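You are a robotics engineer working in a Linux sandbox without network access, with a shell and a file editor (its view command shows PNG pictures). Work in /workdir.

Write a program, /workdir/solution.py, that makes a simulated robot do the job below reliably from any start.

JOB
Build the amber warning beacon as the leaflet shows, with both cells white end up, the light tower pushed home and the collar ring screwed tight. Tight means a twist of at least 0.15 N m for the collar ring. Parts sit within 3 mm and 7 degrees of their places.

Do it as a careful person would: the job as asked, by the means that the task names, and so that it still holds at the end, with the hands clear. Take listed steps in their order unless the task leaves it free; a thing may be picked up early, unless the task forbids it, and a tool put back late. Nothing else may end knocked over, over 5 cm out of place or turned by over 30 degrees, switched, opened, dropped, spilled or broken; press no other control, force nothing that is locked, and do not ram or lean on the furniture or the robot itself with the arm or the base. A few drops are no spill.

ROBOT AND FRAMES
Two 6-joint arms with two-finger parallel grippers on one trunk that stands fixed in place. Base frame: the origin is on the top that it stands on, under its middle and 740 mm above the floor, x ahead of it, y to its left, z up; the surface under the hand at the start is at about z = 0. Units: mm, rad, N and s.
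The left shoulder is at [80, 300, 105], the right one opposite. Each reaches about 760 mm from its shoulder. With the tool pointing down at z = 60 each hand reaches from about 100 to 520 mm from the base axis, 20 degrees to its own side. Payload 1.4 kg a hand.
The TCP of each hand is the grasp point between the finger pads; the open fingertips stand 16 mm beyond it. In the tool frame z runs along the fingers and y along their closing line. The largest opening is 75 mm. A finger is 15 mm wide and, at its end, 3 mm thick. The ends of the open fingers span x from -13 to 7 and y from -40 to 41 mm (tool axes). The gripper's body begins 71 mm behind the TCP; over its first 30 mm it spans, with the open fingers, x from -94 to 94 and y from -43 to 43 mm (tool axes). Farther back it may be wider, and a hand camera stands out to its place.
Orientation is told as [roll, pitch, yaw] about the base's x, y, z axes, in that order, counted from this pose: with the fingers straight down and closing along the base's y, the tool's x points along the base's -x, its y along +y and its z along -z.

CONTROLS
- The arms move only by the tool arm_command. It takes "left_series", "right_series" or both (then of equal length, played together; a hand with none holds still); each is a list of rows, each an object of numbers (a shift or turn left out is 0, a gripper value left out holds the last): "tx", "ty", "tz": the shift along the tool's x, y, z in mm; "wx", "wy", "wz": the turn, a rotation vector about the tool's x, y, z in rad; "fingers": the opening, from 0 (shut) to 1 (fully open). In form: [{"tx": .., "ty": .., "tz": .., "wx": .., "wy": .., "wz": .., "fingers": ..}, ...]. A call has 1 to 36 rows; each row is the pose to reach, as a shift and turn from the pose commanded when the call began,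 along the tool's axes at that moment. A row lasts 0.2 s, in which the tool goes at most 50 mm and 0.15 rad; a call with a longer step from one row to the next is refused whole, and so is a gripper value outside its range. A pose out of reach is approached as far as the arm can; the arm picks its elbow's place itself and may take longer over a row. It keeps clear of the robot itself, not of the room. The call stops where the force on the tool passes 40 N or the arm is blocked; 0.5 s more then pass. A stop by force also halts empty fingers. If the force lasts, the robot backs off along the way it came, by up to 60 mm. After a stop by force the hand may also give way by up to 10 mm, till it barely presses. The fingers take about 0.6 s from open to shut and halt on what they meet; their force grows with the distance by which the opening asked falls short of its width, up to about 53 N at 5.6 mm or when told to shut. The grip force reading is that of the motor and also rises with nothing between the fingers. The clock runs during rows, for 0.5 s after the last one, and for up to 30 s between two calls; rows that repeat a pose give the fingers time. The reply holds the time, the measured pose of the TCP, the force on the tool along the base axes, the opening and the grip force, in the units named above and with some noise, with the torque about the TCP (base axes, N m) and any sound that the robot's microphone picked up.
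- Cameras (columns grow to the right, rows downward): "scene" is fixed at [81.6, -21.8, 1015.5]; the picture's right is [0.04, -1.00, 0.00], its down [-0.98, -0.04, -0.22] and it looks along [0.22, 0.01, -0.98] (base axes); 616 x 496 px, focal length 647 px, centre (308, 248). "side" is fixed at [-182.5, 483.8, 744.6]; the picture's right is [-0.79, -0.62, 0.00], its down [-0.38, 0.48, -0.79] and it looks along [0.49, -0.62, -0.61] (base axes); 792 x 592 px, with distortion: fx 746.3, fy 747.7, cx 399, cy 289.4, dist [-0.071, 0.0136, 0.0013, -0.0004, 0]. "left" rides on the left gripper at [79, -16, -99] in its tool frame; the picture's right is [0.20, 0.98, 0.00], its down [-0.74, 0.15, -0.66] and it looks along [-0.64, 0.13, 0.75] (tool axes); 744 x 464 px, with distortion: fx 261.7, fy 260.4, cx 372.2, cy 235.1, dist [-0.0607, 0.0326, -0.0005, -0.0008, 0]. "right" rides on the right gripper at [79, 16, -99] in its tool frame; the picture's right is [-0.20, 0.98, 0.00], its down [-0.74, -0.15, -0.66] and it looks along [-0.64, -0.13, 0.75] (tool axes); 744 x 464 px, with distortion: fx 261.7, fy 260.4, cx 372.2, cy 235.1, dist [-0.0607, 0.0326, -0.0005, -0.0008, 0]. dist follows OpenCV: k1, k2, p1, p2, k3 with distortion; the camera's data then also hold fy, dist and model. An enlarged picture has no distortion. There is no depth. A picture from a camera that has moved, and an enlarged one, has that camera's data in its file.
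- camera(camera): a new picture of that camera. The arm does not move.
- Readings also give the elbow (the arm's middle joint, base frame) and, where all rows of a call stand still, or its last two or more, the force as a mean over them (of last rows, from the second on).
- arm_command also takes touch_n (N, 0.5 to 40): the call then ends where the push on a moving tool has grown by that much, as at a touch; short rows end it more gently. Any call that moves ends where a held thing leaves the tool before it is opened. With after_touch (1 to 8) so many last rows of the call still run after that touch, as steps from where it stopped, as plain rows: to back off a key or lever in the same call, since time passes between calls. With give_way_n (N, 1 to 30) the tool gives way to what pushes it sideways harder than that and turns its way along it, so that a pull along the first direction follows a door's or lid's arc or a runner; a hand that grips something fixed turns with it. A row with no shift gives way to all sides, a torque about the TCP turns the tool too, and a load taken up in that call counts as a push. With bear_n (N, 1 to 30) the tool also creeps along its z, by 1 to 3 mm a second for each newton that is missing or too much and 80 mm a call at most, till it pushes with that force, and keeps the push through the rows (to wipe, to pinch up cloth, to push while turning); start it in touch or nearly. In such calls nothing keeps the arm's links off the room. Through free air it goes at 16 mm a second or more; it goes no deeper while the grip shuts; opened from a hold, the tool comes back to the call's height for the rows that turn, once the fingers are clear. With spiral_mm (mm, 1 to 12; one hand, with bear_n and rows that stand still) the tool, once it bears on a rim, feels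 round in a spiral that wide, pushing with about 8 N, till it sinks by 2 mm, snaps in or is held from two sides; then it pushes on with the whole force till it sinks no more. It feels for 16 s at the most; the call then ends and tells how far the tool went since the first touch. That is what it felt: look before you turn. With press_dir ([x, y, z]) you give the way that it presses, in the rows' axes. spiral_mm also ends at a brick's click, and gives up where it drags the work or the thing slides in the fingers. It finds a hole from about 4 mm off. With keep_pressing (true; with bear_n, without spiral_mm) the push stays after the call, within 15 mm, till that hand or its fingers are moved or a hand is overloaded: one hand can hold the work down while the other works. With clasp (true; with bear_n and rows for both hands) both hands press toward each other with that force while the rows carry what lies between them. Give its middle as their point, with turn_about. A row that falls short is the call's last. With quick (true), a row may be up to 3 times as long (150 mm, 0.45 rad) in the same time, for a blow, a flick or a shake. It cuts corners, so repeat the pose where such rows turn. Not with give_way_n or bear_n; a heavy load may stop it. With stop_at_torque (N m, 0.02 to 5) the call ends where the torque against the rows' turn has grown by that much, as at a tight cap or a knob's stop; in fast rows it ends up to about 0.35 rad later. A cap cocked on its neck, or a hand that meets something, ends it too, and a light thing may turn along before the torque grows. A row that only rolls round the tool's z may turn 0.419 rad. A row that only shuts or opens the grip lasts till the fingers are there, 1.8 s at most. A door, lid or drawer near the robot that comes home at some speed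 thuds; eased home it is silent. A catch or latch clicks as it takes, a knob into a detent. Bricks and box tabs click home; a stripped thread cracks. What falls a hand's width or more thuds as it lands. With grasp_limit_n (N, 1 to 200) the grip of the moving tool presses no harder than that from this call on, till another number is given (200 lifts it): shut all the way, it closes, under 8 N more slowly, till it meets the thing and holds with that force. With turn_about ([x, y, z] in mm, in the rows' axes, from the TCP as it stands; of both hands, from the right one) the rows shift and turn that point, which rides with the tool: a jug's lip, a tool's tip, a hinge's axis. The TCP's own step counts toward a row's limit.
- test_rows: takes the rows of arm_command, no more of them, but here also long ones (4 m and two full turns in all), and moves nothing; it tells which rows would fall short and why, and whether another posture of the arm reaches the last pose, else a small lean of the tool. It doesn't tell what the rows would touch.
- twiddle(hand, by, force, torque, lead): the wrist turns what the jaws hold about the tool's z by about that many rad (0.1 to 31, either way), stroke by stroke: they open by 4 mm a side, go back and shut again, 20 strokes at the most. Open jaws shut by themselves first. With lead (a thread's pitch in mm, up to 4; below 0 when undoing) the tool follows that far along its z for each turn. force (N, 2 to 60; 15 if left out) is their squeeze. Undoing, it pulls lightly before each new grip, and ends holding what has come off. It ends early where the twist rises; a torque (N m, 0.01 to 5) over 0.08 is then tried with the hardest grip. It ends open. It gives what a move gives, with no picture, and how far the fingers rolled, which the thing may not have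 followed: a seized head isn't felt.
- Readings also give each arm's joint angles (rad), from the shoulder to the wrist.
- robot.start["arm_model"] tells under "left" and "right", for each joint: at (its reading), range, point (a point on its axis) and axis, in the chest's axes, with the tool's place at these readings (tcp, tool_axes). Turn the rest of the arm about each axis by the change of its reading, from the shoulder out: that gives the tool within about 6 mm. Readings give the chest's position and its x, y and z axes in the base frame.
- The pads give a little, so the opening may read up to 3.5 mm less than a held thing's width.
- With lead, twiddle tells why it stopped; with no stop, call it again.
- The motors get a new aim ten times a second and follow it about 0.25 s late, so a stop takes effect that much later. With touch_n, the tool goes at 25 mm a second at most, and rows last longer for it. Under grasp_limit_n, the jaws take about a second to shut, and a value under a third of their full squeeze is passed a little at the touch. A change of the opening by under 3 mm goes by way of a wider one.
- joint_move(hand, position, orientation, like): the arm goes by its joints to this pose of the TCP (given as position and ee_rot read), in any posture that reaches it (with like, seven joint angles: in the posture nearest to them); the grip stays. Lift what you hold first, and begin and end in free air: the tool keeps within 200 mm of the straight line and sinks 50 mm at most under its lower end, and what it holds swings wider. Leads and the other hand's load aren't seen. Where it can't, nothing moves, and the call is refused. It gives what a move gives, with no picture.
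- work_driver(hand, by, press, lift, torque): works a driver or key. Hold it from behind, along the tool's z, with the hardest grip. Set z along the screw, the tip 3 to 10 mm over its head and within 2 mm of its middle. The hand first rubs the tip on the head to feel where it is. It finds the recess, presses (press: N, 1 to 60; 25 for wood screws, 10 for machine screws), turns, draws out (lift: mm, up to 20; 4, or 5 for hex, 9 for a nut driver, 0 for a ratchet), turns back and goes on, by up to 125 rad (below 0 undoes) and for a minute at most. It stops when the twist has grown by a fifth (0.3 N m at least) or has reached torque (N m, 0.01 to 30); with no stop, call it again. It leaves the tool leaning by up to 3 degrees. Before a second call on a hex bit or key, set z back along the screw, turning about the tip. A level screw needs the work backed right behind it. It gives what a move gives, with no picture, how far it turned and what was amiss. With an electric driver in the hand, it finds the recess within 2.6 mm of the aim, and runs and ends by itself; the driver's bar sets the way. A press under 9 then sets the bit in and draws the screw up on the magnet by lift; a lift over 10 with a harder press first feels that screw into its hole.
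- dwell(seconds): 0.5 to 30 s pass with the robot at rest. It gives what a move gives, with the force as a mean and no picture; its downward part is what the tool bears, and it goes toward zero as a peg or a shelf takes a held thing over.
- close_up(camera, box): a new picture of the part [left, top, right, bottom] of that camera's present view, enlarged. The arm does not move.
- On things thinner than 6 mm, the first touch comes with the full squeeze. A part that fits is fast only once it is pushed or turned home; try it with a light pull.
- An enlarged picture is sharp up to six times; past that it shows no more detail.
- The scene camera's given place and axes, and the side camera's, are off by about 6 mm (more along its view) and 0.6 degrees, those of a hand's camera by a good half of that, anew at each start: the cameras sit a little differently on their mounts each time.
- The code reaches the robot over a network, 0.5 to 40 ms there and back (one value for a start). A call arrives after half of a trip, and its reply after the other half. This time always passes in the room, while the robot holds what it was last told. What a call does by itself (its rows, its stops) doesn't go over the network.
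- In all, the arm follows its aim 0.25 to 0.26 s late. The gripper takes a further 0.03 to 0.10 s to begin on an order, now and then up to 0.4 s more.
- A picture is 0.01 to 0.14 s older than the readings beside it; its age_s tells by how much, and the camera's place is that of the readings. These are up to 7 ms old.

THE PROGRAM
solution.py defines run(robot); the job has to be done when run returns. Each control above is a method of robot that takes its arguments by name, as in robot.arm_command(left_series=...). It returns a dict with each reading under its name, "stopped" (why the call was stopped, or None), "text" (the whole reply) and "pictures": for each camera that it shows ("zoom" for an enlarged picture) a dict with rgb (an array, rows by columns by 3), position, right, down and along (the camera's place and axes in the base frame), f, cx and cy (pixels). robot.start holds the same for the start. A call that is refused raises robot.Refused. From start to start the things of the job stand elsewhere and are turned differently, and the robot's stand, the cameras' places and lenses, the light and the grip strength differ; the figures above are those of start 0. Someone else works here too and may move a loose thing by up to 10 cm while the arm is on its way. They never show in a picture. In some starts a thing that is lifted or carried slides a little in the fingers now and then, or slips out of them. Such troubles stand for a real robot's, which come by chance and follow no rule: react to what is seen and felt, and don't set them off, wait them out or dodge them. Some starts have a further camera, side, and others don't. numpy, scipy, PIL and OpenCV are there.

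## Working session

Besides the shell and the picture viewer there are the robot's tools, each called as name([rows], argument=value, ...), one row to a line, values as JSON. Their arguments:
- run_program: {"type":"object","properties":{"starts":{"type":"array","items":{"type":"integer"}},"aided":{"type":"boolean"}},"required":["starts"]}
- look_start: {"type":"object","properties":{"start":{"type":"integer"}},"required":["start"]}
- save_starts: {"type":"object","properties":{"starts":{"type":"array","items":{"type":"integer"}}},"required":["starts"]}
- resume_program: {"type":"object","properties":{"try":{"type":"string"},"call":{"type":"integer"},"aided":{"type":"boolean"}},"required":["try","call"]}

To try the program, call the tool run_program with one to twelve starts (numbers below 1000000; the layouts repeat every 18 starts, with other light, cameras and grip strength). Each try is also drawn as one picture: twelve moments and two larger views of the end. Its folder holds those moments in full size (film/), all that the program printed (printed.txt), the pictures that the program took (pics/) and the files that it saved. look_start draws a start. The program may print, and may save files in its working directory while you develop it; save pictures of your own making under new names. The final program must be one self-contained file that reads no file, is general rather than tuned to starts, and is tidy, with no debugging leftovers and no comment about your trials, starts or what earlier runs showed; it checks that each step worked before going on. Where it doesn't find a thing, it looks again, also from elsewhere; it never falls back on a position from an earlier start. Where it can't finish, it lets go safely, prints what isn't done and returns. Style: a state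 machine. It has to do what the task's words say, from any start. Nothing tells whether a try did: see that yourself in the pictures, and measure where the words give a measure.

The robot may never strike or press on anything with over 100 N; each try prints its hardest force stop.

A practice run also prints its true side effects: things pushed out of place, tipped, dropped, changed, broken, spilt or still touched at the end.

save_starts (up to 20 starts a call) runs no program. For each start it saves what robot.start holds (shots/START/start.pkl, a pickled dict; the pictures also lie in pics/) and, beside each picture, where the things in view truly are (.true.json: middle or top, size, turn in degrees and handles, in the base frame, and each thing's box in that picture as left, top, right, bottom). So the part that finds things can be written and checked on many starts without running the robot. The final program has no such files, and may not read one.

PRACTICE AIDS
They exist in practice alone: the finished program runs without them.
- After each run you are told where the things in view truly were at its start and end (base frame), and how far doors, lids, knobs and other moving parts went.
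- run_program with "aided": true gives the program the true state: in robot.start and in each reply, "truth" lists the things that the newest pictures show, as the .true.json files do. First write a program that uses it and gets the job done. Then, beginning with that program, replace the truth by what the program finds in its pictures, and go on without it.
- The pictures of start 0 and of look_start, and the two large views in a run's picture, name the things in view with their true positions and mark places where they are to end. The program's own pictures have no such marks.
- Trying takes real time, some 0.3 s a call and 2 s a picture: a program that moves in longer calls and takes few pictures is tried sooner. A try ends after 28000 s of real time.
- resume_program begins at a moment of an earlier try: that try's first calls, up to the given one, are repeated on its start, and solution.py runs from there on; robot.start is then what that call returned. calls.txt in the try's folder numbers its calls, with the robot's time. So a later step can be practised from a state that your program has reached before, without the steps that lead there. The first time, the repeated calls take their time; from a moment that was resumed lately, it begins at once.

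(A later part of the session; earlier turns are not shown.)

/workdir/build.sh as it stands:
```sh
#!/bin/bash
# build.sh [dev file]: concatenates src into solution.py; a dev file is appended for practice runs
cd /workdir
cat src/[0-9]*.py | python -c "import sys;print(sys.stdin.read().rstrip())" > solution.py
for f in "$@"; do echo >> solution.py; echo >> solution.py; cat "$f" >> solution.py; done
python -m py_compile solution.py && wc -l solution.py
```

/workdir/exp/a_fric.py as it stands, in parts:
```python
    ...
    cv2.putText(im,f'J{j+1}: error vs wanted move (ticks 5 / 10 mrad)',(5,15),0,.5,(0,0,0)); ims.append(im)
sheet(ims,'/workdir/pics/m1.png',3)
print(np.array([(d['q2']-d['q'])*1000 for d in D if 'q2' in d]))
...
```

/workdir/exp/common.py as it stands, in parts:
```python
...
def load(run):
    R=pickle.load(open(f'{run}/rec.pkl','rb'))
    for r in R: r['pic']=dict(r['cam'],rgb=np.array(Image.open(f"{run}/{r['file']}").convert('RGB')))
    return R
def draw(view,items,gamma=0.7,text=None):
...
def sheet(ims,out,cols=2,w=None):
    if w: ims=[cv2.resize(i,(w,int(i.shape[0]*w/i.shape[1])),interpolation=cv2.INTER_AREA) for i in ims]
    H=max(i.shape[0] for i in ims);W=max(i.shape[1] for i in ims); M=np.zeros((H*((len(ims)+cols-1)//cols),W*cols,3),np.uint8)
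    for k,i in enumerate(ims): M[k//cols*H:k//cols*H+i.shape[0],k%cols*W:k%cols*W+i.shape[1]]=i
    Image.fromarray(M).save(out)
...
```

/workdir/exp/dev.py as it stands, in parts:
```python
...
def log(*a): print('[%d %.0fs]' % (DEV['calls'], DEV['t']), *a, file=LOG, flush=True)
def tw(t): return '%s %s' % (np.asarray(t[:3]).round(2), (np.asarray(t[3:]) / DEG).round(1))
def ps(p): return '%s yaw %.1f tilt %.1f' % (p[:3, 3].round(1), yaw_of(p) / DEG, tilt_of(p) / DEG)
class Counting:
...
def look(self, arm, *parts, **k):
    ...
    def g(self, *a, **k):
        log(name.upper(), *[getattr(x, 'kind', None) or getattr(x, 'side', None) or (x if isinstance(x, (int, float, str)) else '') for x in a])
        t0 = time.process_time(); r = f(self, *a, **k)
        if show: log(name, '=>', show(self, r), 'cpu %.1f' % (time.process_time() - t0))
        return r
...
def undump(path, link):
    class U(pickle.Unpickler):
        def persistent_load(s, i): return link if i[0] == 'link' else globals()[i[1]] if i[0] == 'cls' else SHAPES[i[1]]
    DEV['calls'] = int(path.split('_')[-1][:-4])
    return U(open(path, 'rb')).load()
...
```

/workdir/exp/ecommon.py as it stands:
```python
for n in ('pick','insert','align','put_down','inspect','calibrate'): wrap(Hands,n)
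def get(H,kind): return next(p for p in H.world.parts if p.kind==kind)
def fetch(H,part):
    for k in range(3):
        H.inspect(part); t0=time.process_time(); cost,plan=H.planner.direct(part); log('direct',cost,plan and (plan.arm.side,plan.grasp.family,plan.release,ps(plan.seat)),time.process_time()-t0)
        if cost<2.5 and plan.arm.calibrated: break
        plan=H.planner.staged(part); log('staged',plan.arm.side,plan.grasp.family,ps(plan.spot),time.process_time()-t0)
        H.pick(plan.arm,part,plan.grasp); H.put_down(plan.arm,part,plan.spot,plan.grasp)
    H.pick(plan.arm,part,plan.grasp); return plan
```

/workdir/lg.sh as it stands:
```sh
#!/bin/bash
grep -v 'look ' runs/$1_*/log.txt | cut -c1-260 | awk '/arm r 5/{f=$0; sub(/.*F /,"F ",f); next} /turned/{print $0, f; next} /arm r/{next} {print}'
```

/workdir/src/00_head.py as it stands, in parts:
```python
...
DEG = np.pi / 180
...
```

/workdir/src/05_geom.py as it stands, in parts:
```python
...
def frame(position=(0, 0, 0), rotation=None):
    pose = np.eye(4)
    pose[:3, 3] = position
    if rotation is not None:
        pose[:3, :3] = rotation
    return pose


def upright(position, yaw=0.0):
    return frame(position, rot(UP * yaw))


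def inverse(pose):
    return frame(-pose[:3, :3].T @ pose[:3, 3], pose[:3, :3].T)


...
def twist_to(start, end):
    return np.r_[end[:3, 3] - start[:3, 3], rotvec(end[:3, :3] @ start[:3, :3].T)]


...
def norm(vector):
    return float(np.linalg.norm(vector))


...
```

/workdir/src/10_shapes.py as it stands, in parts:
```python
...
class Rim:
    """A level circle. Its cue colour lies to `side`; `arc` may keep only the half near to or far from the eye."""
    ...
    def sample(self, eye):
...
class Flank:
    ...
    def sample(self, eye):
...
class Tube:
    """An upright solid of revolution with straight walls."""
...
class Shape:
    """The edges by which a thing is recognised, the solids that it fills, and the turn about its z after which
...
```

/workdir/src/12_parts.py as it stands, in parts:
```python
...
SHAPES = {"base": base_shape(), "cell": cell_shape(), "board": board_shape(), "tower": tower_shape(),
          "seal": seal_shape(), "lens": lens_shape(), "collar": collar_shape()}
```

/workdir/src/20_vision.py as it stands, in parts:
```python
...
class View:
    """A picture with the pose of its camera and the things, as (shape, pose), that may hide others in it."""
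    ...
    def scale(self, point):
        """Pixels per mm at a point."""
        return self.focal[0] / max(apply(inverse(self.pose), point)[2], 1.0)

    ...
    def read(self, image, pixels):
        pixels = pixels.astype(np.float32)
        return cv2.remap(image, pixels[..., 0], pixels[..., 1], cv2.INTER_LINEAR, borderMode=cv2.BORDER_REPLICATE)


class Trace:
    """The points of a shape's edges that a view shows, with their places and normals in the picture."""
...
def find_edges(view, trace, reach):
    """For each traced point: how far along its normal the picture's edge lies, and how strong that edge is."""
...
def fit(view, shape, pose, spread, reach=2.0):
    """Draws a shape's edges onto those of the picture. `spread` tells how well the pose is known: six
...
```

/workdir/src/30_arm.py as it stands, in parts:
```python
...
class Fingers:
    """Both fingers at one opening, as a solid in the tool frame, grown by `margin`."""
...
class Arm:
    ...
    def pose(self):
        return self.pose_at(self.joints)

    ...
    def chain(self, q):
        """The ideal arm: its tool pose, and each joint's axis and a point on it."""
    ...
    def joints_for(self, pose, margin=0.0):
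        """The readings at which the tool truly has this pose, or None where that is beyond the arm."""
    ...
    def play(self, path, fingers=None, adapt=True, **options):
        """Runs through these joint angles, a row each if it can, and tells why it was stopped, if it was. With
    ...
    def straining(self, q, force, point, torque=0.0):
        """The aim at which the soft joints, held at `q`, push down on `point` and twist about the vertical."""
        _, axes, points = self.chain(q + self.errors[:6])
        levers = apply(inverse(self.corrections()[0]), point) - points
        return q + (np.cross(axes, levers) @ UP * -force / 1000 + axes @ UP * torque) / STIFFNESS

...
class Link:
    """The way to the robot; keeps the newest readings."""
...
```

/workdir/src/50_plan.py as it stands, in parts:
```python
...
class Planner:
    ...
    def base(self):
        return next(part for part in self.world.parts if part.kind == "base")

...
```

```bash
cd /workdir && ./lg.sh 025
```

```text
[463 535s] collar free [-0.4 -0.3 35.5] yaw -102.8 tilt 0.2
[465 542s] collar free [-0.   0.5 35.9] yaw -102.8 tilt 0.2
[469 546s] STATE 469 regrip
[470 548s] turned -15 z 58.91 err [-0.3   2.01 -0.99] [0.4 0.1 0.1] dq [  5. -21. -27.   9.  36.   4.]  F [-1.6, -0.8, 8.7] T [0.08, -0.19, 0.03] w 57.5 36.5  
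[471 549s] turned -30 z 58.66 err [0.26 1.   0.05] [ 0.3 -0.3  0.9] dq [  3. -28. -24.  20.  35. -12.]  F [-0.4, -0.5, 10.5] T [0.13, 0.22, 0.03] w 57.5 36.6  
[472 551s] turned -45 z 58.94 err [0.89 1.17 0.59] [ 0.2 -0.5  0.9] dq [  4. -30. -23.  27.  31. -11.]  F [0.5, 1.1, 12.5] T [0.18, 0.35, 0.03] w 57.5 36.3  
[473 552s] turned -60 z 58.65 err [1.52 1.26 0.01] [ 0.2 -0.5  0.9] dq [  5. -26. -23.  33.  26.  -9.]  F [-0.9, -1.1, 10.7] T [0.01, 0.23, 0.02] w 57.5 36.6  
[474 554s] turned -75 z 58.47 err [2.02 0.37 0.11] [ 0.3 -0.6  0.7] dq [ -0. -26. -23.  38.  15. -13.]  F [-0.1, 2.3, 11.0] T [-0.14, 0.01, 0.02] w 57.5 35.7  
[475 555s] turned -90 z 58.61 err [ 2.39 -0.05  0.44] [ 0.1 -0.9  0.8] dq [  1. -30. -21.  38.  10. -12.]  F [0.1, 2.4, 10.4] T [-0.12, 0.07, 0.03] w 57.5 36.6  
[476 557s] turned -105 z 58.65 err [ 2.6  -0.7   0.34] [-0.2 -0.8  0.5] dq [  1. -27. -23.  41.   5.  -8.]  F [0.2, 2.3, 8.7] T [-0.17, 0.1, 0.02] w 57.5 36.3  
[477 558s] turned -120 z 58.67 err [ 2.84 -1.58  0.33] [-0.1 -0.9  0.5] dq [ -3. -26. -24.  40.  -6. -13.]  F [0.2, 2.0, 10.1] T [-0.24, -0.01, 0.02] w 57.5 36.1  
[478 560s] turned -135 z 58.28 err [ 2.83 -1.91 -0.1 ] [-0.5 -0.7  0.5] dq [ -0. -23. -26.  38.  -9.  -9.]  F [0.2, 0.1, 10.2] T [-0.08, 0.11, 0.05] w 57.5 35.8  
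[479 561s] turned -150 z 58.14 err [ 2.49 -2.61  0.16] [-0.6 -0.7  1.3] dq [  0. -23. -27.  33. -16. -24.]  F [1.2, 0.5, 11.6] T [0.0, 0.11, 0.04] w 57.5 36.0  
[480 563s] turned -165 z 57.81 err [ 1.79 -3.31 -0.03] [-1. -1.  2.] dq [  2. -29. -24.  22. -18. -34.]  F [-1.2, -1.2, 8.6] T [0.1, -0.02, 0.25] w 57.5 36.0  
[481 565s] turned -180 z 57.69 err [ 0.1  -1.12  0.18] [-0.3 -0.3  1.8] dq [  2. -23. -28.  25. -33. -30.]  F [-0.7, 0.4, 9.8] T [-0.01, -0.03, 0.15] w 57.5 36.0  
[482 566s] turned -195 z 57.10 err [-0.14  0.34 -0.29] [ 0.2 -0.2  1.3] dq [  0. -21. -27.  14. -45. -25.]  F [0.5, 0.3, 9.2] T [-0.03, -0.19, 0.11] w 57.5 35.4  
[483 568s] turned -210 z 56.85 err [-0.29  0.65  0.05] [ 0.6 -0.5  1.8] dq [ -7. -23. -27.   1. -56. -40.]  F [0.3, 0.7, 10.7] T [0.01, 0.06, 0.26] w 57.2 35.0  
[484 568s] collar [-0.5 -0.5 33.9] yaw 49.0 tilt 0.6 [ 269.7 -299.    -0.8] yaw 29.6 tilt 0.4
[488 571s] collar free [-0.2 -0.3 34.9] yaw 49.0 tilt 0.1
[490 578s] collar free [ 0.2  0.5 34.8] yaw 49.0 tilt 0.1
[494 583s] STATE 494 regrip
[495 584s] turned -15 z 58.23 err [-0.51  1.83 -0.93] [ 0.2 -0.   1.6] dq [  8. -27. -21.  12.  45. -18.]  F [-0.5, -1.2, 8.4] T [0.0, -0.01, 0.14] w 57.5 36.6  
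[496 586s] turned -30 z 58.07 err [-0.6   1.07  0.14] [-0.   0.   1.7] dq [  8. -28. -23.  30.  45. -20.]  F [-0.7, -0.7, 8.9] T [0.03, -0.1, 0.12] w 57.5 37.0  
[497 588s] turned -45 z 58.09 err [-1.21 -0.26  0.32] [-0.2 -0.1  1.6] dq [  6. -33. -17.  39.  42. -21.]  F [1.6, -0.1, 11.2] T [0.07, 0.37, 0.06] w 57.5 36.3  
[498 589s] turned -60 z 58.09 err [-0.8  -0.61  0.3 ] [ 0.1 -0.2  1.6] dq [  2. -33. -17.  46.  31. -26.]  F [-1.1, 0.8, 10.4] T [0.03, 0.15, 0.27] w 57.5 35.6  
[499 590s] turned -75 z 57.96 err [2.12 0.99 0.17] [ 0.1 -0.5  2.1] dq [  9. -26. -22.  46.  21. -28.]  F [-0.7, 1.0, 9.7] T [0.02, -0.05, 0.15] w 57.5 36.9  
[500 592s] turned -90 z 58.31 err [3.55 0.5  0.64] [ 0.2 -1.   2.2] dq [  7. -29. -23.  45.  11. -31.]  F [-0.5, -0.5, 9.0] T [0.07, 0.0, 0.12] w 57.5 36.8  
[501 594s] turned -105 z 58.30 err [ 6.14 -0.3   0.3 ] [-0.2 -1.7  2.1] dq [  7. -29. -24.  36.   6. -30.]  F [0.1, -0.8, 10.9] T [0.17, 0.01, 0.09] w 57.5 36.3  
[502 595s] turned -120 z 58.08 err [ 8.84 -2.2   0.08] [-0.7 -2.4  2. ] dq [  5. -29. -25.  24.   2. -30.]  F [1.2, -1.2, 9.3] T [0.01, -0.02, 0.12] w 57.5 36.6  
[503 597s] turned -135 z 58.09 err [12.29 -5.93  0.31] [-1.4 -2.8  1.8] dq [ -1. -21. -35.  15.   1. -33.]  F [0.8, -0.6, 10.3] T [-0.06, -0.04, 0.16] w 57.5 36.8  
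[504 598s] turned -150 z 58.11 err [ 13.59 -10.02   0.32] [-2.5 -3.2  1.3] dq [ -6. -24. -36.   1.   6. -29.]  F [2.1, -1.6, 10.3] T [-0.17, 0.24, 0.09] w 57.5 35.6  
[505 600s] turned -165 z 58.27 err [ 13.8  -14.8    0.46] [-4.1 -3.3  1.2] dq [ -6. -26. -38. -11.  24. -29.]  F [1.9, -1.4, 10.4] T [-0.09, 0.28, 0.09] w 57.5 36.3  
[506 601s] turned -180 z 58.53 err [ 11.46 -19.66   0.56] [-5.3 -2.7  0.7] dq [-13. -27. -40. -15.  37. -29.]  F [1.2, -3.3, 10.3] T [-0.08, 0.31, 0.07] w 57.5 37.0  
[507 603s] turned -195 z 58.66 err [  7.37 -23.03   0.43] [-6.7 -1.9  0.8] dq [-14. -32. -39. -19.  56. -32.]  F [0.5, -4.2, 13.0] T [-0.02, 0.31, 0.11] w 57.5 36.2  
[508 604s] turned -210 z 59.02 err [  2.83 -25.92   0.66] [-7.4 -0.5  0.4] dq [-19. -28. -46. -11.  73. -30.]  F [-0.3, -4.8, 13.7] T [0.06, 0.31, 0.12] w 57.5 36.4  
[509 604s] Traceback (most recent call last):
  File "solution.py", line 1544, in run
    a,b=H.look(arm,base,part); log('collar',b is not None and ps(inverse(a)@b), ps(a))
                                                                 ~~~~~~~^^^
  File "solution.py", line 46, in inverse
    return frame(-pose[:3, :3].T @ pose[:3, 3], pose[:3, :3].T)
                  ~~~~^^^^^^^^
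TypeError: 'NoneType' object is not subscriptable
```

```bash
cd /workdir
cat > exp/e3.py <<'EOF'
def tau6(arm):
    r=arm.link.reply; pose,axes,pts=arm.chain(arm.joints)
    return axes[5]@(np.array(r['right_torque'])+np.cross((pose[:3,3]-pts[5])/1000,r['right_force']))
def turn(H,arm,base,start,a0,a1,force,chunk,rows):
    axis=base.pose[:3,3]*[1,1,0]; n=int(abs(a1-a0)/chunk+0.5)
    for k in range(max(n,1)):
        path=[]
        for a in a0+np.linspace(k,k+1,rows+1)[1:]*(a1-a0)/max(n,1):
            T=frame(axis)@upright([0,0,0],a)@frame(-axis)@start; T[2,3]=arm.pose[2,3]-0.3
            path.append(arm.straining(arm.joints_for(T),force,axis))
        s=arm.play(path,adapt=False); t=twist_to(T,arm.pose)
        log('turned %.0f'%(a/DEG),'z %.2f'%arm.pose[2,3],'err',tw(t),'dq',((arm.joints-arm.aim)*1000).round(0),'tau6 %.3f'%tau6(arm),'Fz',arm.link.reply['right_force'][2],s or '',arm.link.sounds)
def run(robot):
    link=Link(Counting(robot)); H=undump('/workdir/runs/025_start0/state_469.pkl',link); W=H.world; arm=H.arms[0]; base=H.planner.base
    try:
        part=get(H,'collar'); s=arm.pose; log('lag',arm.lag*1000)
        turn(H,arm,base,s,0,-120*DEG,10,40*DEG,6)
        for f in (15,20,24,24): turn(H,arm,base,s,-120*DEG,-120*DEG,f,1,2)
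        turn(H,arm,base,s,-120*DEG,-189*DEG,24,3*DEG,2)
        turn(H,arm,base,s,-189*DEG,-150*DEG,24,3*DEG,2)
        a,b=H.look(arm,base,part); log('collar',b is not None and ps(inverse(a)@b), ps(a)); log(DEV.get('truth'))
    except Exception: log(traceback.format_exc()); print(traceback.format_exc())
EOF
./build.sh exp/dev.py exp/ecommon.py exp/e3.py; sed -i 's/awk .*/grep -v "arm r"/' lg.sh
```

```text
1541 solution.py
```

resume_program(try="runs/025_start0", call=469, aided=true)

```text
start 0: the program ran to its end; ended at 589 s after 44 calls; force stops 0; side effects: bc collar is still touched; picture: runs/026_start0/film.png
truly, at the start (base frame, mm): beacon base middle [424.0, -110.0, 37.0], turned 5.0 degrees; blue cell middle [445.0, -30.0, 14.0], turned -137.0 degrees; blue cell middle [162.0, -1.0, 14.0], turned 59.0 degrees; round flasher board middle [424.0, 112.0, 6.0], turned -21.0 degrees; seal ring middle [268.0, 46.0, 27.0], turned 92.0 degrees; amber lens middle [313.0, -100.0, 31.0], turned 10.0 degrees; light tower middle [394.0, -206.0, 7.0], turned 144.0 degrees; collar ring middle [260.0, -204.0, 10.0], turned -178.0 degrees; flasher board middle [416.0, 314.0, 21.0], turned -90.0 degrees; flasher board middle [372.0, 314.0, 21.0], turned -90.0 degrees; flasher board middle [416.0, 266.0, 21.0], turned -90.0 degrees; flasher board middle [372.0, 266.0, 21.0], turned -90.0 degrees; parts holder middle [393.0, 290.0, 10.0], turned -90.0 degrees; red lens middle [388.0, 410.0, 22.0], turned -94.0 degrees; speaker middle [273.0, 290.0, 9.0], turned 90.0 degrees; light bar base middle [273.0, 455.0, 16.0], turned -90.0 degrees
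truly, at the end (base frame, mm): beacon base middle [275.0, -306.0, 37.0], turned 5.0 degrees; amber lens middle [275.0, -306.0, 81.0], turned -59.0 degrees; collar ring middle [275.0, -306.0, 46.0], turned 143.0 degrees; flasher board middle [416.0, 314.0, 21.0], turned -90.0 degrees; flasher board middle [372.0, 314.0, 21.0], turned -90.0 degrees; flasher board middle [416.0, 266.0, 21.0], turned -90.0 degrees; flasher board middle [372.0, 266.0, 21.0], turned -90.0 degrees; parts holder middle [393.0, 290.0, 10.0], turned -90.0 degrees; red lens middle [388.0, 410.0, 22.0], turned -94.0 degrees; speaker middle [273.0, 290.0, 9.0], turned 90.0 degrees; light bar base middle [273.0, 455.0, 16.0], turned -90.0 degrees; leaflet middle [617.0, 455.0, 133.0], turned -90.0 degrees; parts holder middle [306.0, 47.0, 15.0], turned -88.0 degrees; leaflet middle [617.0, -49.0, 133.0], turned -89.0 degrees
```

```bash
cd /workdir && ./lg.sh 026
```

```text
[469 0s] lag [  8.59 -10.34   4.33   2.55   0.91   9.99]
[470 548s] turned -40 z 58.82 err [ 0.73  1.13 -1.17] [ 0.3 -0.2  0.5] dq [  2. -24. -22.  21.  31.  -7.] tau6 0.043 Fz 10.3  []
[471 550s] turned -80 z 58.60 err [2.53 0.12 0.07] [ 0.1 -0.7  0.4] dq [  1. -25. -24.  38.  16.  -6.] tau6 -0.008 Fz 10.8  []
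[472 551s] turned -120 z 58.53 err [ 3.01 -1.35  0.24] [-0.5 -0.9  0.7] dq [  2. -26. -24.  39.   0. -10.] tau6 0.029 Fz 11.8  []
[473 552s] turned -120 z 58.07 err [ 2.93 -1.5  -0.17] [-0.2 -0.9  0.6] dq [ -1. -37. -35.  63.  -8. -12.] tau6 0.016 Fz 15.3  []
[474 553s] turned -120 z 57.66 err [ 2.93 -1.52 -0.11] [-0.4 -0.8  0.5] dq [ -0. -48. -47.  89. -10. -10.] tau6 -0.053 Fz 20.1  []
[475 554s] turned -120 z 57.27 err [ 2.74 -1.78 -0.09] [-0.2 -0.9  0.4] dq [ -3. -57. -56. 109. -15. -12.] tau6 -0.056 Fz 22.8  []
[476 555s] turned -120 z 57.17 err [ 2.74 -1.78  0.2 ] [-0.2 -0.9  0.4] dq [ -3. -58. -57. 110. -15. -12.] tau6 0.048 Fz 23.4  []
[477 556s] turned -123 z 57.02 err [ 2.74 -2.18  0.15] [-0.4 -0.7  0.6] dq [ -3. -55. -59. 112. -17. -15.] tau6 -0.123 Fz 24.1  []
[478 557s] turned -126 z 56.96 err [ 2.85 -2.09  0.24] [-0.3 -0.7  0.7] dq [ -2. -54. -61. 111. -22. -16.] tau6 -0.020 Fz 22.8  []
[479 558s] turned -129 z 56.53 err [ 2.94 -2.01 -0.13] [-0.3 -0.9  0.6] dq [ -2. -57. -57. 105. -27. -14.] tau6 -0.104 Fz 23.0  []
[480 559s] turned -132 z 55.79 err [ 2.72 -2.43 -0.44] [-0.5 -1.2  0.5] dq [ -3. -62. -52.  99. -29. -14.] tau6 0.004 Fz 22.5  []
[481 560s] turned -135 z 54.42 err [ 2.99 -2.58 -1.07] [-0.6 -1.   0.7] dq [ -2. -58. -53.  96. -32. -16.] tau6 -0.017 Fz 22.1  []
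[482 561s] turned -138 z 52.14 err [ 2.76 -2.99 -1.98] [-0.5 -1.1  0.7] dq [ -4. -58. -49.  90. -37. -19.] tau6 -0.043 Fz 23.3  []
[483 562s] turned -141 z 51.60 err [ 2.85 -3.03 -0.24] [-0.4 -0.9  0.5] dq [ -6. -56. -58.  98. -43. -17.] tau6 -0.025 Fz 21.2  []
[484 562s] turned -144 z 51.48 err [ 2.79 -3.01  0.18] [-0.5 -0.9  0.9] dq [ -4. -56. -59.  97. -46. -22.] tau6 -0.012 Fz 24.5  []
[485 564s] turned -147 z 51.53 err [ 2.72 -3.09  0.35] [-0.6 -1.   0.9] dq [ -3. -59. -58.  94. -48. -21.] tau6 -0.067 Fz 23.3  []
[486 564s] turned -150 z 51.42 err [ 2.67 -3.45  0.19] [-0.6 -1.   0.9] dq [ -5. -59. -58.  91. -52. -23.] tau6 -0.049 Fz 23.3  []
[487 565s] turned -153 z 51.33 err [ 2.59 -3.62  0.21] [-0.6 -0.9  1.4] dq [ -4. -56. -61.  89. -56. -32.] tau6 -0.102 Fz 25.0  []
[488 566s] turned -156 z 51.13 err [ 2.51 -3.63  0.1 ] [-0.7 -0.7  1.3] dq [ -4. -53. -63.  88. -58. -29.] tau6 -0.291 Fz 23.0  []
[489 567s] turned -159 z 51.15 err [ 2.3  -3.63  0.33] [-0.7 -1.   1.8] dq [ -3. -57. -61.  83. -61. -37.] tau6 -0.104 Fz 22.6  []
[490 568s] turned -162 z 50.80 err [ 2.06 -3.37 -0.05] [-0.9 -0.9  2.5] dq [  2. -57. -61.  78. -61. -43.] tau6 -0.391 Fz 24.8  []
[491 569s] turned -165 z 50.88 err [ 2.04 -4.15  0.37] [-1.1 -0.8  2.9] dq [  2. -54. -65.  77. -62. -52.] tau6 -0.358 Fz 24.7  []
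[492 570s] turned -168 z 50.89 err [ 1.79 -4.64  0.31] [-1.2 -1.   3.4] dq [  2. -57. -63.  70. -62. -60.] tau6 -0.367 Fz 24.4  []
[493 571s] turned -171 z 50.85 err [ 1.86 -4.01  0.27] [-1.2 -0.9  3.3] dq [  4. -55. -65.  68. -65. -56.] tau6 -0.325 Fz 24.1  []
[494 572s] turned -174 z 50.68 err [ 1.01 -4.53  0.12] [-1.5 -0.9  3.3] dq [  4. -58. -63.  64. -64. -56.] tau6 -0.369 Fz 24.0  []
[495 573s] turned -177 z 50.46 err [ 0.86 -4.73  0.09] [-1.3 -0.7  3.6] dq [  2. -55. -66.  61. -69. -63.] tau6 -0.441 Fz 24.8  []
[496 574s] turned -180 z 50.60 err [ 0.7  -5.34  0.44] [-1.4 -0.7  3.6] dq [ -0. -54. -68.  59. -69. -66.] tau6 -0.418 Fz 25.3  []
[497 575s] turned -183 z 50.21 err [ 0.02 -5.98 -0.09] [-1.6 -0.6  3. ] dq [ -3. -57. -65.  53. -69. -59.] tau6 -0.403 Fz 24.7  []
[498 576s] turned -186 z 49.96 err [-0.79 -5.62  0.05] [-1.6 -0.5  3.7] dq [ -0. -56. -67.  52. -69. -68.] tau6 -0.424 Fz 25.2  []
[499 577s] turned -189 z 49.79 err [-0.79 -6.08  0.13] [-1.7 -0.3  3.4] dq [ -2. -54. -70.  49. -70. -64.] tau6 -0.387 Fz 23.3  []
[500 578s] turned -186 z 50.00 err [ 0.13 -5.92  0.51] [-1.5 -0.4  0.5] dq [ -7. -61. -65.  55. -71. -18.] tau6 -0.042 Fz 24.1  []
[501 578s] turned -183 z 49.00 err [-0.05 -5.16 -0.7 ] [-1.3 -0.1 -2. ] dq [-10. -61. -58.  60. -73.  21.] tau6 0.204 Fz 24.2  []
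[502 579s] turned -180 z 48.97 err [ 0.17 -5.39  0.27] [-1.1 -0.2 -2.7] dq [-15. -64. -59.  68. -74.  30.] tau6 0.415 Fz 26.7  []
[503 580s] turned -177 z 48.96 err [ 0.68 -5.38  0.29] [-1.  -0.1 -3.7] dq [-17. -61. -60.  74. -73.  45.] tau6 0.401 Fz 24.3  []
[504 581s] turned -174 z 49.33 err [ 0.86 -5.21  0.67] [-0.9 -0.2 -3.4] dq [-18. -62. -60.  78. -73.  38.] tau6 0.242 Fz 24.7  []
[505 582s] turned -171 z 49.19 err [ 0.92 -5.24  0.16] [-0.9 -0.3 -2.8] dq [-17. -61. -58.  78. -70.  28.] tau6 0.151 Fz 24.6  []
[506 583s] turned -168 z 49.57 err [ 1.26 -4.89  0.67] [-0.7 -0.4 -1.9] dq [-16. -59. -61.  82. -69.  14.] tau6 0.032 Fz 26.1  []
[507 584s] turned -165 z 49.41 err [ 1.38 -4.76  0.14] [-0.8 -0.5 -1.5] dq [-14. -59. -59.  82. -66.   9.] tau6 -0.009 Fz 24.6  []
[508 585s] turned -162 z 49.44 err [ 1.41 -4.82  0.33] [-0.7 -0.7 -1.7] dq [-16. -62. -57.  85. -65.  10.] tau6 0.036 Fz 26.0  []
[509 586s] turned -159 z 50.24 err [ 1.69 -4.62  1.1 ] [-0.8 -0.8 -1.1] dq [-13. -64. -58.  89. -60.   3.] tau6 -0.025 Fz 24.4  []
[510 587s] turned -156 z 49.90 err [ 1.9  -4.52 -0.03] [-0.7 -0.7 -1.2] dq [-13. -59. -57.  89. -57.   5.] tau6 -0.014 Fz 23.6  []
[511 588s] turned -153 z 49.81 err [ 1.88 -4.41  0.2 ] [-0.7 -0.8 -1.2] dq [-14. -62. -55.  91. -54.   4.] tau6 -0.011 Fz 23.1  []
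[512 589s] turned -150 z 49.63 err [ 2.06 -4.31  0.12] [-0.5 -0.9 -1.2] dq [-15. -63. -54.  92. -53.   3.] tau6 0.022 Fz 25.9  []
[513 589s] collar [ 0.5 -2.5 27.9] yaw 106.1 tilt 1.7 [ 269.9 -304.6   -2. ] yaw 29.6 tilt 0.3
[513 589s] [{'name': 'beacon base', 'centre': [275.0, -306.0, 37.0], 'size': [59.0, 59.0, 74.0], 'yaw': 5.0, 'tilt': 0, 'foot_top_z': [0.0, 74.0]}, {'name': 'amber lens', 'centre': [275.0, -306.0, 81.0], 'size': [50.0, 50.0, 62.0], 'yaw': -59.0, 'tilt': 0, 'fo
```

```bash
cd /workdir
grep -h -o "w [0-9.]* [0-9.]* [a-zA-Z].*" runs/0*/log.txt | sed 's/^w [0-9.]* [0-9.]* //' | cut -c1-200 | sort | uniq -c | sort -rn | head -12; sed -n '/^def run/,$p' runs/020_start0/solution.py; cat exp/measure.py | head -50; cat exp/shapes_p.py | head -30
```

```text
      3 stopped in row 1 (right hand): the held thing left the tool; the commanded pose is now the measured one stopped in row 1 (right hand): the held thing left the tool; the commanded pose is now the measu
      2 stopped in row 5 (right hand): the held thing left the tool; the commanded pose is now the measured one stopped in row 5 (right hand): the held thing left the tool; the commanded pose is now the measu
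      1 stopped in row 6 (right hand): the held thing left the tool; the commanded pose is now the measured one stopped in row 6 (right hand): the held thing left the tool; the commanded pose is now the measu
      1 stopped in row 27 (right hand): the arm was blocked (forearm on something outside); the commanded pose is now the measured one the right forearm leant on something, up to 38 N | hardest press of base,
def run(robot):
    link=Link(Counting(robot)); H=undump('/workdir/runs/019_start0/state_253.pkl',link); W=H.world; arm=H.arms[0]; base=H.planner.base
    try:
        seal=part=get(H,'seal'); plan=H.plan; R=arm.pose[:3,:3]
        for turn in (0,np.pi/2):
            T=rot(UP*turn)@R
            def tool(z): return frame(base.pose[:3,3]*[1,1,0]+UP*z-T@TIP_EDGE,T)
            log('room',W.room(arm,arm.joints_for(tool(41)),60,skip=[base]))
            arm.glide(tool(60),fingers=62); H.look(arm,base); arm.glide(tool(41),step=5,tolerance=1)
            arm.stay(1,0,grasp_limit_n=8); H.look(arm,base,part); arm.stay(1,62); arm.glide(tool(75)); a,b=H.look(arm,base,part); log('seal',ps(inverse(a)@b))
            shot(link,'seal',base.pose[:3,3]+[0,0,50],40,['side'])
        dump(H,'centred')
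    except Exception: log(traceback.format_exc()); print(traceback.format_exc())
exec(open('/workdir/exp/common.py').read()); exec(open('/workdir/exp/shapes_p.py').read())
from scipy.optimize import least_squares
R=load('/workdir/runs/004_start0')
lay=lambda yaw: rot(UP*yaw)@rot([np.pi/2,0,0])
TR=dict(base=upright([424,-110,0],5*DEG),cell=upright([162,-1,0]),board=upright([424,112,0],-21*DEG),seal=upright([268,46,25]),collar=upright([260,-204,0]),lens=upright([313,-100,0]))
Rt=lay(144*DEG); TR['tower']=frame(np.array([394,-206,6.5])-Rt@[0,0,7],Rt)
FIX=dict(base=['rf','ch','zt','zy','zt2'],cell=['zb'],board=['r'],tower=['a'],seal=['ro'],collar=['ro'],lens=['rf'])
try: PP=json.load(open('/workdir/exp/params.json'))
except: PP={}
name=sys.argv[1]; p=dict(P0[name]); p.update(PP.get(name,{})); 
for a in sys.argv[2:]:
    k,v=a.split('='); p[k]=float(v)
V=[View(r['pic']) for r in R if r['name']==name+'_z']
sh=mk(name,p); poses=[]
for v in V:
    best=None
    for dz in (-10,-5,0,5,10,15):
      for flip in ((0,np.pi) if name=='tower' else (0,)):
        T=TR[name].copy(); 
        if flip: T=frame([394,-206,0])@upright([0,0,0],flip)@frame([-394,206,0])@T
        s,T=search(v,sh,shifted(T,[0,0,dz]),40,2)
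        f=fit(v,sh,T,[20,20,20,.1,.1,.1],2.5); f=fit(v,sh,f.pose,[20,20,20,.1,.1,.1],1.5)
        if best is None or f.count>best.count: best=f
    poses.append(best.pose); print(best.quality,best.count)
keys=[k for k in p if k not in FIX[name]]
for it,span in enumerate((1.5,1.2,1,.8,.6,.4,.3,.3)):
    sh=mk(name,p); obs=[]; cnt=[e.count for e in sh.edges]
    for v,T in zip(V,poses):
        t=Trace(v,sh,T); g,s=find_edges(v,t,max(2,span*v.scale(T[:3,3]))); ok=s>.1
        obs.append((t.chosen[ok],(t.pixels+g[:,None]*t.normals)[ok],t.normals[ok],np.clip(s[ok]/.3,0,1)))
    def res(x):
        q=dict(p); q.update(zip(keys,x[:len(keys)])); s2=mk(name,q); out=[]
        for e,c in zip(s2.edges,cnt): e.count=c
        for i,(v,T,(ch,px,n,w)) in enumerate(zip(V,poses,obs)):
            T2=nudged(T,x[len(keys)+6*i:][:6]*[1,1,1,.01,.01,.01]); P=s2.sample(apply(inverse(T2),v.eye))[0][ch]
            out.append(((v.project(apply(T2,P))-px)*n).sum(1)*w)
        return np.concatenate(out+[0.3*(x[:len(keys)]-[p[k] for k in keys]),0.05*x[len(keys):]])
    s=least_squares(res,np.r_[[p[k] for k in keys],np.zeros(6*len(V))],loss='cauchy',f_scale=max(.6,span*2),max_nfev=12)
    p.update(zip(keys,map(float,s.x[:len(keys)]))); poses=[nudged(T,s.x[len(keys)+6*i:][:6]*[1,1,1,.01,.01,.01]) for i,T in enumerate(poses)]
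print({k:round(v,2) for k,v in p.items()}); PP[name]=p; json.dump(PP,open('/workdir/exp/params.json','w'))
sh=mk(name,p); ims=[]
for v,T in zip(V,poses):
    t0=time.time(); f=fit(v,sh,T,[20,20,20,.1,.1,.1],1); tw=twist_to(TR[name],f.pose)
    print('q %.2f'%f.quality,f.count,tw[:3],tw[3:]/DEG,'sd',np.sqrt(np.diag(np.linalg.inv(f.information+1e-6*np.eye(6))))/[1,1,1,DEG,DEG,DEG],'%.2fs'%(time.time()-t0)); ims.append(draw(v,[(sh,f.pose)]))
sheet(ims,f'/workdir/pics/fit_{name}.png')
# parametric shapes for offline measurement
P0=dict(
 base=dict(rf=29.5,zf=6,ry=27,zy=32,rt=25,zt=46,rn=20,zn=53,wx=8.6,rw=7.8,py=14,rp=2.5,zp=65,rq=1.6,zq=71,ztip=74,rw2=8.4,rt2=24,zt2=45,rs=24.6,ry2=27.2,ch=0.8),
 cell=dict(r=7.3,zw=19,zt=26,ri=4.2,rb=3,zb=27),
 board=dict(r=18,t=1.6,sx=8.5,sy=6,h=12,py=14,rg=3.1,rh=2.1),
 tower=dict(a=6,h=23,l=2.5,lo=0.5,z1=4.5,dz=7,px=3.1,pw=1.4,pl=9),
 seal=dict(ro=25,ri=21,h=4),
 collar=dict(ro=29.5,rl=23.5,ri=25.5,h=20),
 lens=dict(rf=25,hf=3,r0=22.5,r1=21,z1=55,r2=19,z2=60))
def mk(name,p):
    class O: pass
    o=O(); o.__dict__.update(p); p=o
    if name=='base':
        e=[Rim(p.rf,0,'dark','up','near'),Rim(p.rf,p.zf,'dark','in','far'),Flank((p.rf,0),(p.rf,p.zf),'dark'),
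           Rim(p.ry,p.zf,'yellow','up','near'),Flank((p.ry2,p.zf+8),(p.ry2,p.zy-1),'yellow'),Rim(p.rs,p.zy,'yellow','out','near'),
           Flank((p.rt,p.zy+5),(p.rt,p.zt-2),'dark'),Rim(p.rt2,p.zt2,'dark','in','far'),Rim(p.rn,p.zn,'dark','in','far'),
           Rim(p.rn,p.zn,'faint','down','near'),]
        s=[Tube(p.rf,0,p.zf),Tube(p.ry,0,p.zy-.3),Tube(min(p.rt,p.rt2,p.rs),0,p.zt2),Tube(p.rn,0,p.zn-p.ch)]
        for k in (-1,1):
            at=(0,k*p.py)
            e+=[Rim(p.rw2,p.zn,'faint','in','near',at=(k*p.wx,0)),Rim(p.rw,p.zn-p.ch,'faint','in','far',at=(k*p.wx,0)),Flank((p.rp,p.zn),(p.rp,p.zp),'faint',at),Flank((p.rq,p.zp),(p.rq,p.zq),'dark',at),Flank((p.rq,p.zq),(0.4,p.ztip),'dark',at)]
            s+=[Tube(p.rp,0,p.zp,at=at),Tube(p.rq,0,p.zq,at=at)]
        return Shape(e,s)
    if name=='cell':
        return Shape([Rim(p.r,0,'blue','up','near'),Flank((p.r,0),(p.r,p.zw),'blue'),Rim(p.r,p.zw,'blue','down','near'),Flank((p.r,p.zw),(p.r,p.zt),'white'),
            Rim(p.r,p.zt,'white','in','far'),Rim(p.ri,p.zt,'blue','in'),Rim(p.rb,p.zb,'blue','out')],[Tube(p.r,0,p.zt),Tube(p.rb,0,p.zb)])
    if name=='board':
        e=[Rim(p.r,p.t,'white','in')]+box_outline((-p.sx,-p.sy,p.t),(p.sx,p.sy,p.h),'dark')
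        for k in(-1,1): e+=[Rim(p.rg,p.t,'yellow','in',at=(0,k*p.py)),Rim(p.rh,p.t,'yellow','out',at=(0,k*p.py))]
        return Shape(e,[Tube(p.r,0,p.t),Box((-p.sx,-p.sy,0),(p.sx,p.sy,p.h))])
```

```bash
cd /workdir && cat > exp/resid.py <<'EOF'
exec(open('/workdir/exp/common.py').read())
def recs(pattern):
    for d in sorted(glob.glob('/workdir/runs/'+pattern)):
        if os.path.exists(d+'/rec.pkl'):
            for r in pickle.load(open(d+'/rec.pkl','rb')):
                if 'fits' in r: r['dir']=d; yield r
def view_of(r):
    return View(dict(rgb=np.array(Image.open(r['dir']+'/my/'+r['name']+'.png')),f=r['focal'][0],fy=r['focal'][1],cx=r['centre'][0]+.5,cy=r['centre'][1]+.5),r['camera'])
def screens(r,kind,pose):
    return [(Shape([],[Fingers(r['opening'],1.2)]),r['tool'])]+[(SHAPES[k],p) for k,p,_ in r['world'] if not(k==kind and norm(p[:3,3]-pose[:3,3])<8) and norm(p[:2,3]-pose[:2,3])<100]
def edge_gaps(v,sh,pose,acc,reach=1.2):
    t=Trace(v,sh,pose); sc=v.scale(pose[:3,3]); g,s=find_edges(v,t,reach*sc)
    idx=np.concatenate([[i]*len(e.sample(np.array([300.,0,300]))[0]) for i,e in enumerate(sh.edges)])[t.chosen]
    for i in set(idx):
        m=(idx==i)&(s>.12); acc.setdefault(i,[[],0]); acc[i][0]+=list(g[m]/sc); acc[i][1]+=(idx==i).sum()
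def report(sh,acc):
    for i in sorted(acc):
        e=sh.edges[i]; g,n=acc[i]; g=np.array(g)
        print(i,type(e).__name__,{k:(np.round(x,2) if not isinstance(x,(str,type(None))) else x) for k,x in e.__dict__.items() if k in('radius','centre','cue','side','arc','low','high')}.values(),'seen %.2f n %d'%(len(g)/n,n),'gap %.2f sd %.2f'%(np.median(g),1.48*np.median(abs(g-np.median(g)))) if len(g) else '')
EOF
cat > exp/t5.py <<'EOF'
exec(open('/workdir/exp/resid.py').read())
def seal(ro,ri,h): return Shape([Rim(ro, 0, "red", "up", "near"), Rim(ro, h, "red", "in", "far"), Rim(ri, h, "red", "out", "near"), Rim(ri, h, "light", "out", "far")],[Tube(ro, 0, h, ri)])
R=[r for r in recs('02[01]*') if r['held'] is None and [f['kind'] for f in r['fits']]==['base','seal']]
print([r['name'] for r in R])
sh=seal(24.7,20.5,4); acc={}; accb={}; ims=[]
for r in R:
    v=view_of(r); b=r['fits'][0]['pose']; p=b@upright([0,0,46]); v.screens=[s for s in screens(r,'seal',p)]
    f=fit(v,sh,p,[1,1,.01,.001,.001,.001],1); edge_gaps(v,sh,f.pose,acc); ims.append(draw(v,[(sh,f.pose)])); print(f.quality,ps(inverse(b)@f.pose))
report(sh,acc); sheet(ims[-2:],'/workdir/pics/m1.png',2,640)
R=[r for r in recs('01[3-9]*') if r['held'] is None and [f['kind'] for f in r['fits']]==['seal']][:8]; acc={}
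for r in R:
    v=view_of(r); p=r['fits'][0]['pose']; v.screens=screens(r,'seal',p)+[(Shape([],[Tube(20,-10,6)]),p)]
    f=fit(v,sh,p,[3,3,3,.01,.01,.001],1); edge_gaps(v,sh,f.pose,acc); print(r['name'],f.quality,ps(f.pose))
report(sh,acc)
for kind,pat in (('base','00[6-9]*'),('cell','00[6-9]*'),('lens','021*'),('collar','022*'),('board','0[01][0-9]*')):
    acc={}; sh=SHAPES[kind]; print(kind)
    for r in list(recs(pat)):
        for f in r['fits']:
            if f['kind']==kind and f['quality']>.55 and np.random.rand()<(.3 if kind in('base','board') else 1):
                v=view_of(r); v.screens=screens(r,kind,f['pose']); edge_gaps(v,sh,f['pose'],acc)
    report(sh,{k:a for k,a in acc.items() if k<15 and (kind!='board' or k<2)})
EOF
python exp/t5.py | sed 's/dict_values//; s/np.float64//g; s/array//g' | cut -c1-170
```

```text
['258_base_seal', '261_base_seal', '270_base_seal', '273_base_seal']
0.4772727272727273 [-0.1 -0.6 46. ] yaw -0.0 tilt 0.0
0.5145631067961165 [ 0.1  0.1 46. ] yaw -0.0 tilt 0.0
0.654320987654321 [ 0.2  0.1 46. ] yaw -0.0 tilt 0.0
0.4803921568627451 [-0.2 -0.  46. ] yaw -0.0 tilt 0.0
0 Rim ([(24.7), ([0., 0., 0.]), 'red', 'up', 'near']) seen 1.00 n 124 gap 0.02 sd 0.04
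1 Rim ([(24.7), ([0., 0., 4.]), 'red', 'in', 'far']) seen 0.91 n 70 gap 0.30 sd 0.19
2 Rim ([(20.5), ([0., 0., 4.]), 'red', 'out', 'near']) seen 0.99 n 130 gap 0.26 sd 0.21
3 Rim ([(20.5), ([0., 0., 4.]), 'light', 'out', 'far']) seen 0.80 n 49 gap 0.22 sd 0.08
213_seal 0.9548872180451128 [264.7  49.8  24. ] yaw 92.0 tilt 0.1
215_seal 0.8731343283582089 [265.7  49.4  23.8] yaw 91.5 tilt 0.3
218_seal 0.8692307692307693 [265.5  49.2  23.2] yaw 91.7 tilt 0.1
220_seal 0.8549618320610687 [266.1  48.9  23.5] yaw 91.8 tilt 0.1
221_seal 0.8473282442748091 [266.2  49.   23.8] yaw 92.1 tilt 0.1
224_seal 0.8473282442748091 [266.1  48.7  23.7] yaw 92.2 tilt 0.0
227_seal 0.8559322033898306 [266.6  48.7  23.8] yaw 92.2 tilt 0.1
221_seal 0.8778625954198473 [266.3  48.9  23.5] yaw 92.1 tilt 0.0
0 Rim ([(24.7), ([0., 0., 0.]), 'red', 'up', 'near']) seen 1.00 n 252 gap 0.21 sd 0.15
1 Rim ([(24.7), ([0., 0., 4.]), 'red', 'in', 'far']) seen 1.00 n 419 gap -0.01 sd 0.04
2 Rim ([(20.5), ([0., 0., 4.]), 'red', 'out', 'near']) seen 1.00 n 267 gap 0.04 sd 0.07
3 Rim ([(20.5), ([0., 0., 4.]), 'light', 'out', 'far']) seen 0.99 n 103 gap -0.05 sd 0.04
base
0 Rim ([(29.75), ([0., 0., 0.]), 'dark', 'up', 'near']) seen 1.00 n 287 gap 0.00 sd 0.06
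1 Rim ([(29.75), ([0.  , 0.  , 7.65]), 'dark', 'in', 'far']) seen 0.92 n 131 gap 0.06 sd 0.11
2 Flank ([([29.75,  0.  ]), ([29.75,  7.65]), 'dark']) seen 1.00 n 100 gap -0.10 sd 0.05
3 Rim ([(27.2), ([0.  , 0.  , 7.65]), 'yellow', 'up', 'near']) seen 1.00 n 301 gap 0.12 sd 0.36
4 Flank ([([27.3, 15. ]), ([27.3, 32. ]), 'yellow']) seen 1.00 n 229 gap -0.19 sd 0.16
5 Rim ([(24.65), ([ 0.,  0., 33.]), 'yellow', 'out', 'near']) seen 1.00 n 314 gap -0.04 sd 0.10
6 Flank ([([24.9, 38. ]), ([24.9, 43. ]), 'dark']) seen 1.00 n 60 gap 0.01 sd 0.02
7 Rim ([(24.8), ([ 0.,  0., 44.]), 'dark', 'in', 'far']) seen 0.95 n 283 gap -0.00 sd 0.10
8 Rim ([(20.05), ([ 0. ,  0. , 53.3]), 'dark', 'in', 'far']) seen 0.62 n 278 gap -0.01 sd 0.07
9 Rim ([(20.05), ([ 0. ,  0. , 53.3]), 'faint', 'down', 'near']) seen 0.94 n 334 gap -0.00 sd 0.06
10 Rim ([(8.5), ([-9.2,  0. , 53.3]), 'faint', 'in', 'near']) seen 0.99 n 150 gap -0.22 sd 0.12
11 Rim ([(8.15), ([-9.2,  0. , 52.5]), 'faint', 'in', 'far']) seen 0.89 n 65 gap -0.04 sd 0.12
12 Flank ([([ 2.65, 53.3 ]), ([ 2.65, 65.5 ]), 'faint']) seen 1.00 n 79 gap -0.00 sd 0.28
13 Flank ([([ 1.66, 65.5 ]), ([ 1.66, 70.8 ]), 'dark']) seen 1.00 n 39 gap -0.15 sd 0.22
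14 Flank ([([ 1.66, 70.8 ]), ([ 0.4, 74. ]), 'dark']) seen 1.00 n 13 gap -0.07 sd 0.11
cell
0 Rim ([(7.5), ([0., 0., 0.]), 'blue', 'up', 'near']) seen 1.00 n 284 gap -0.02 sd 0.07
1 Flank ([([7.5, 0. ]), ([ 7.5, 18.1]), 'blue']) seen 0.90 n 337 gap -0.06 sd 0.09
2 Rim ([(7.5), ([ 0. ,  0. , 18.1]), 'blue', 'down', 'near']) seen 0.98 n 295 gap -0.03 sd 0.07
3 Flank ([([ 7.5, 18.1]), ([ 7.5, 25.5]), 'white']) seen 0.99 n 100 gap -0.19 sd 0.26
4 Rim ([(7.5), ([ 0. ,  0. , 25.5]), 'white', 'in', 'far']) seen 0.81 n 310 gap 0.04 sd 0.16
5 Rim ([(4.2), ([ 0. ,  0. , 25.5]), 'blue', 'in', None]) seen 1.00 n 450 gap -0.03 sd 0.04
6 Rim ([(2.9), ([ 0. ,  0. , 26.6]), 'blue', 'out', None]) seen 1.00 n 400 gap 0.07 sd 0.08
7 Rim ([(7.5), ([0., 0., 0.]), 'blue', 'in', 'far']) seen 1.00 n 42 gap -0.13 sd 0.15
lens
0 Rim ([(24.8), ([0., 0., 0.]), 'amber', 'up', 'near']) seen 1.00 n 513 gap -0.00 sd 0.12
1 Flank ([([22.2, 14. ]), ([21.25, 52.  ]), 'amber']) seen 0.97 n 552 gap 0.00 sd 0.06
2 Rim ([(19.8), ([ 0. ,  0. , 58.7]), 'amber', 'in', 'far']) seen 1.00 n 868 gap -0.01 sd 0.10
collar
0 Rim ([(29.45), ([0., 0., 0.]), 'dark', 'up', 'near']) seen 0.89 n 475 gap -0.02 sd 0.05
1 Flank ([([29.25,  2.  ]), ([29.25, 17.5 ]), 'dark']) seen 0.99 n 234 gap 0.04 sd 0.07
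2 Rim ([(28.25), ([ 0. ,  0. , 19.5]), 'dark', 'in', 'far']) seen 0.99 n 572 gap 0.00 sd 0.03
3 Rim ([(23.05), ([ 0. ,  0. , 19.5]), 'dark', 'out', 'near']) seen 0.81 n 523 gap -0.01 sd 0.06
4 Rim ([(25.8), ([0., 0., 0.]), 'dark', 'up', 'far']) seen 0.94 n 324 gap 0.02 sd 0.07
board
0 Rim ([(18.55), ([0. , 0. , 1.3]), 'white', 'in', 'far']) seen 1.00 n 25 gap 0.18 sd 0.22
1 Rim ([(18.55), ([ 0. ,  0. , -0.2]), 'white', 'up', 'near']) seen 1.00 n 11 gap -0.36 sd 0.09
```

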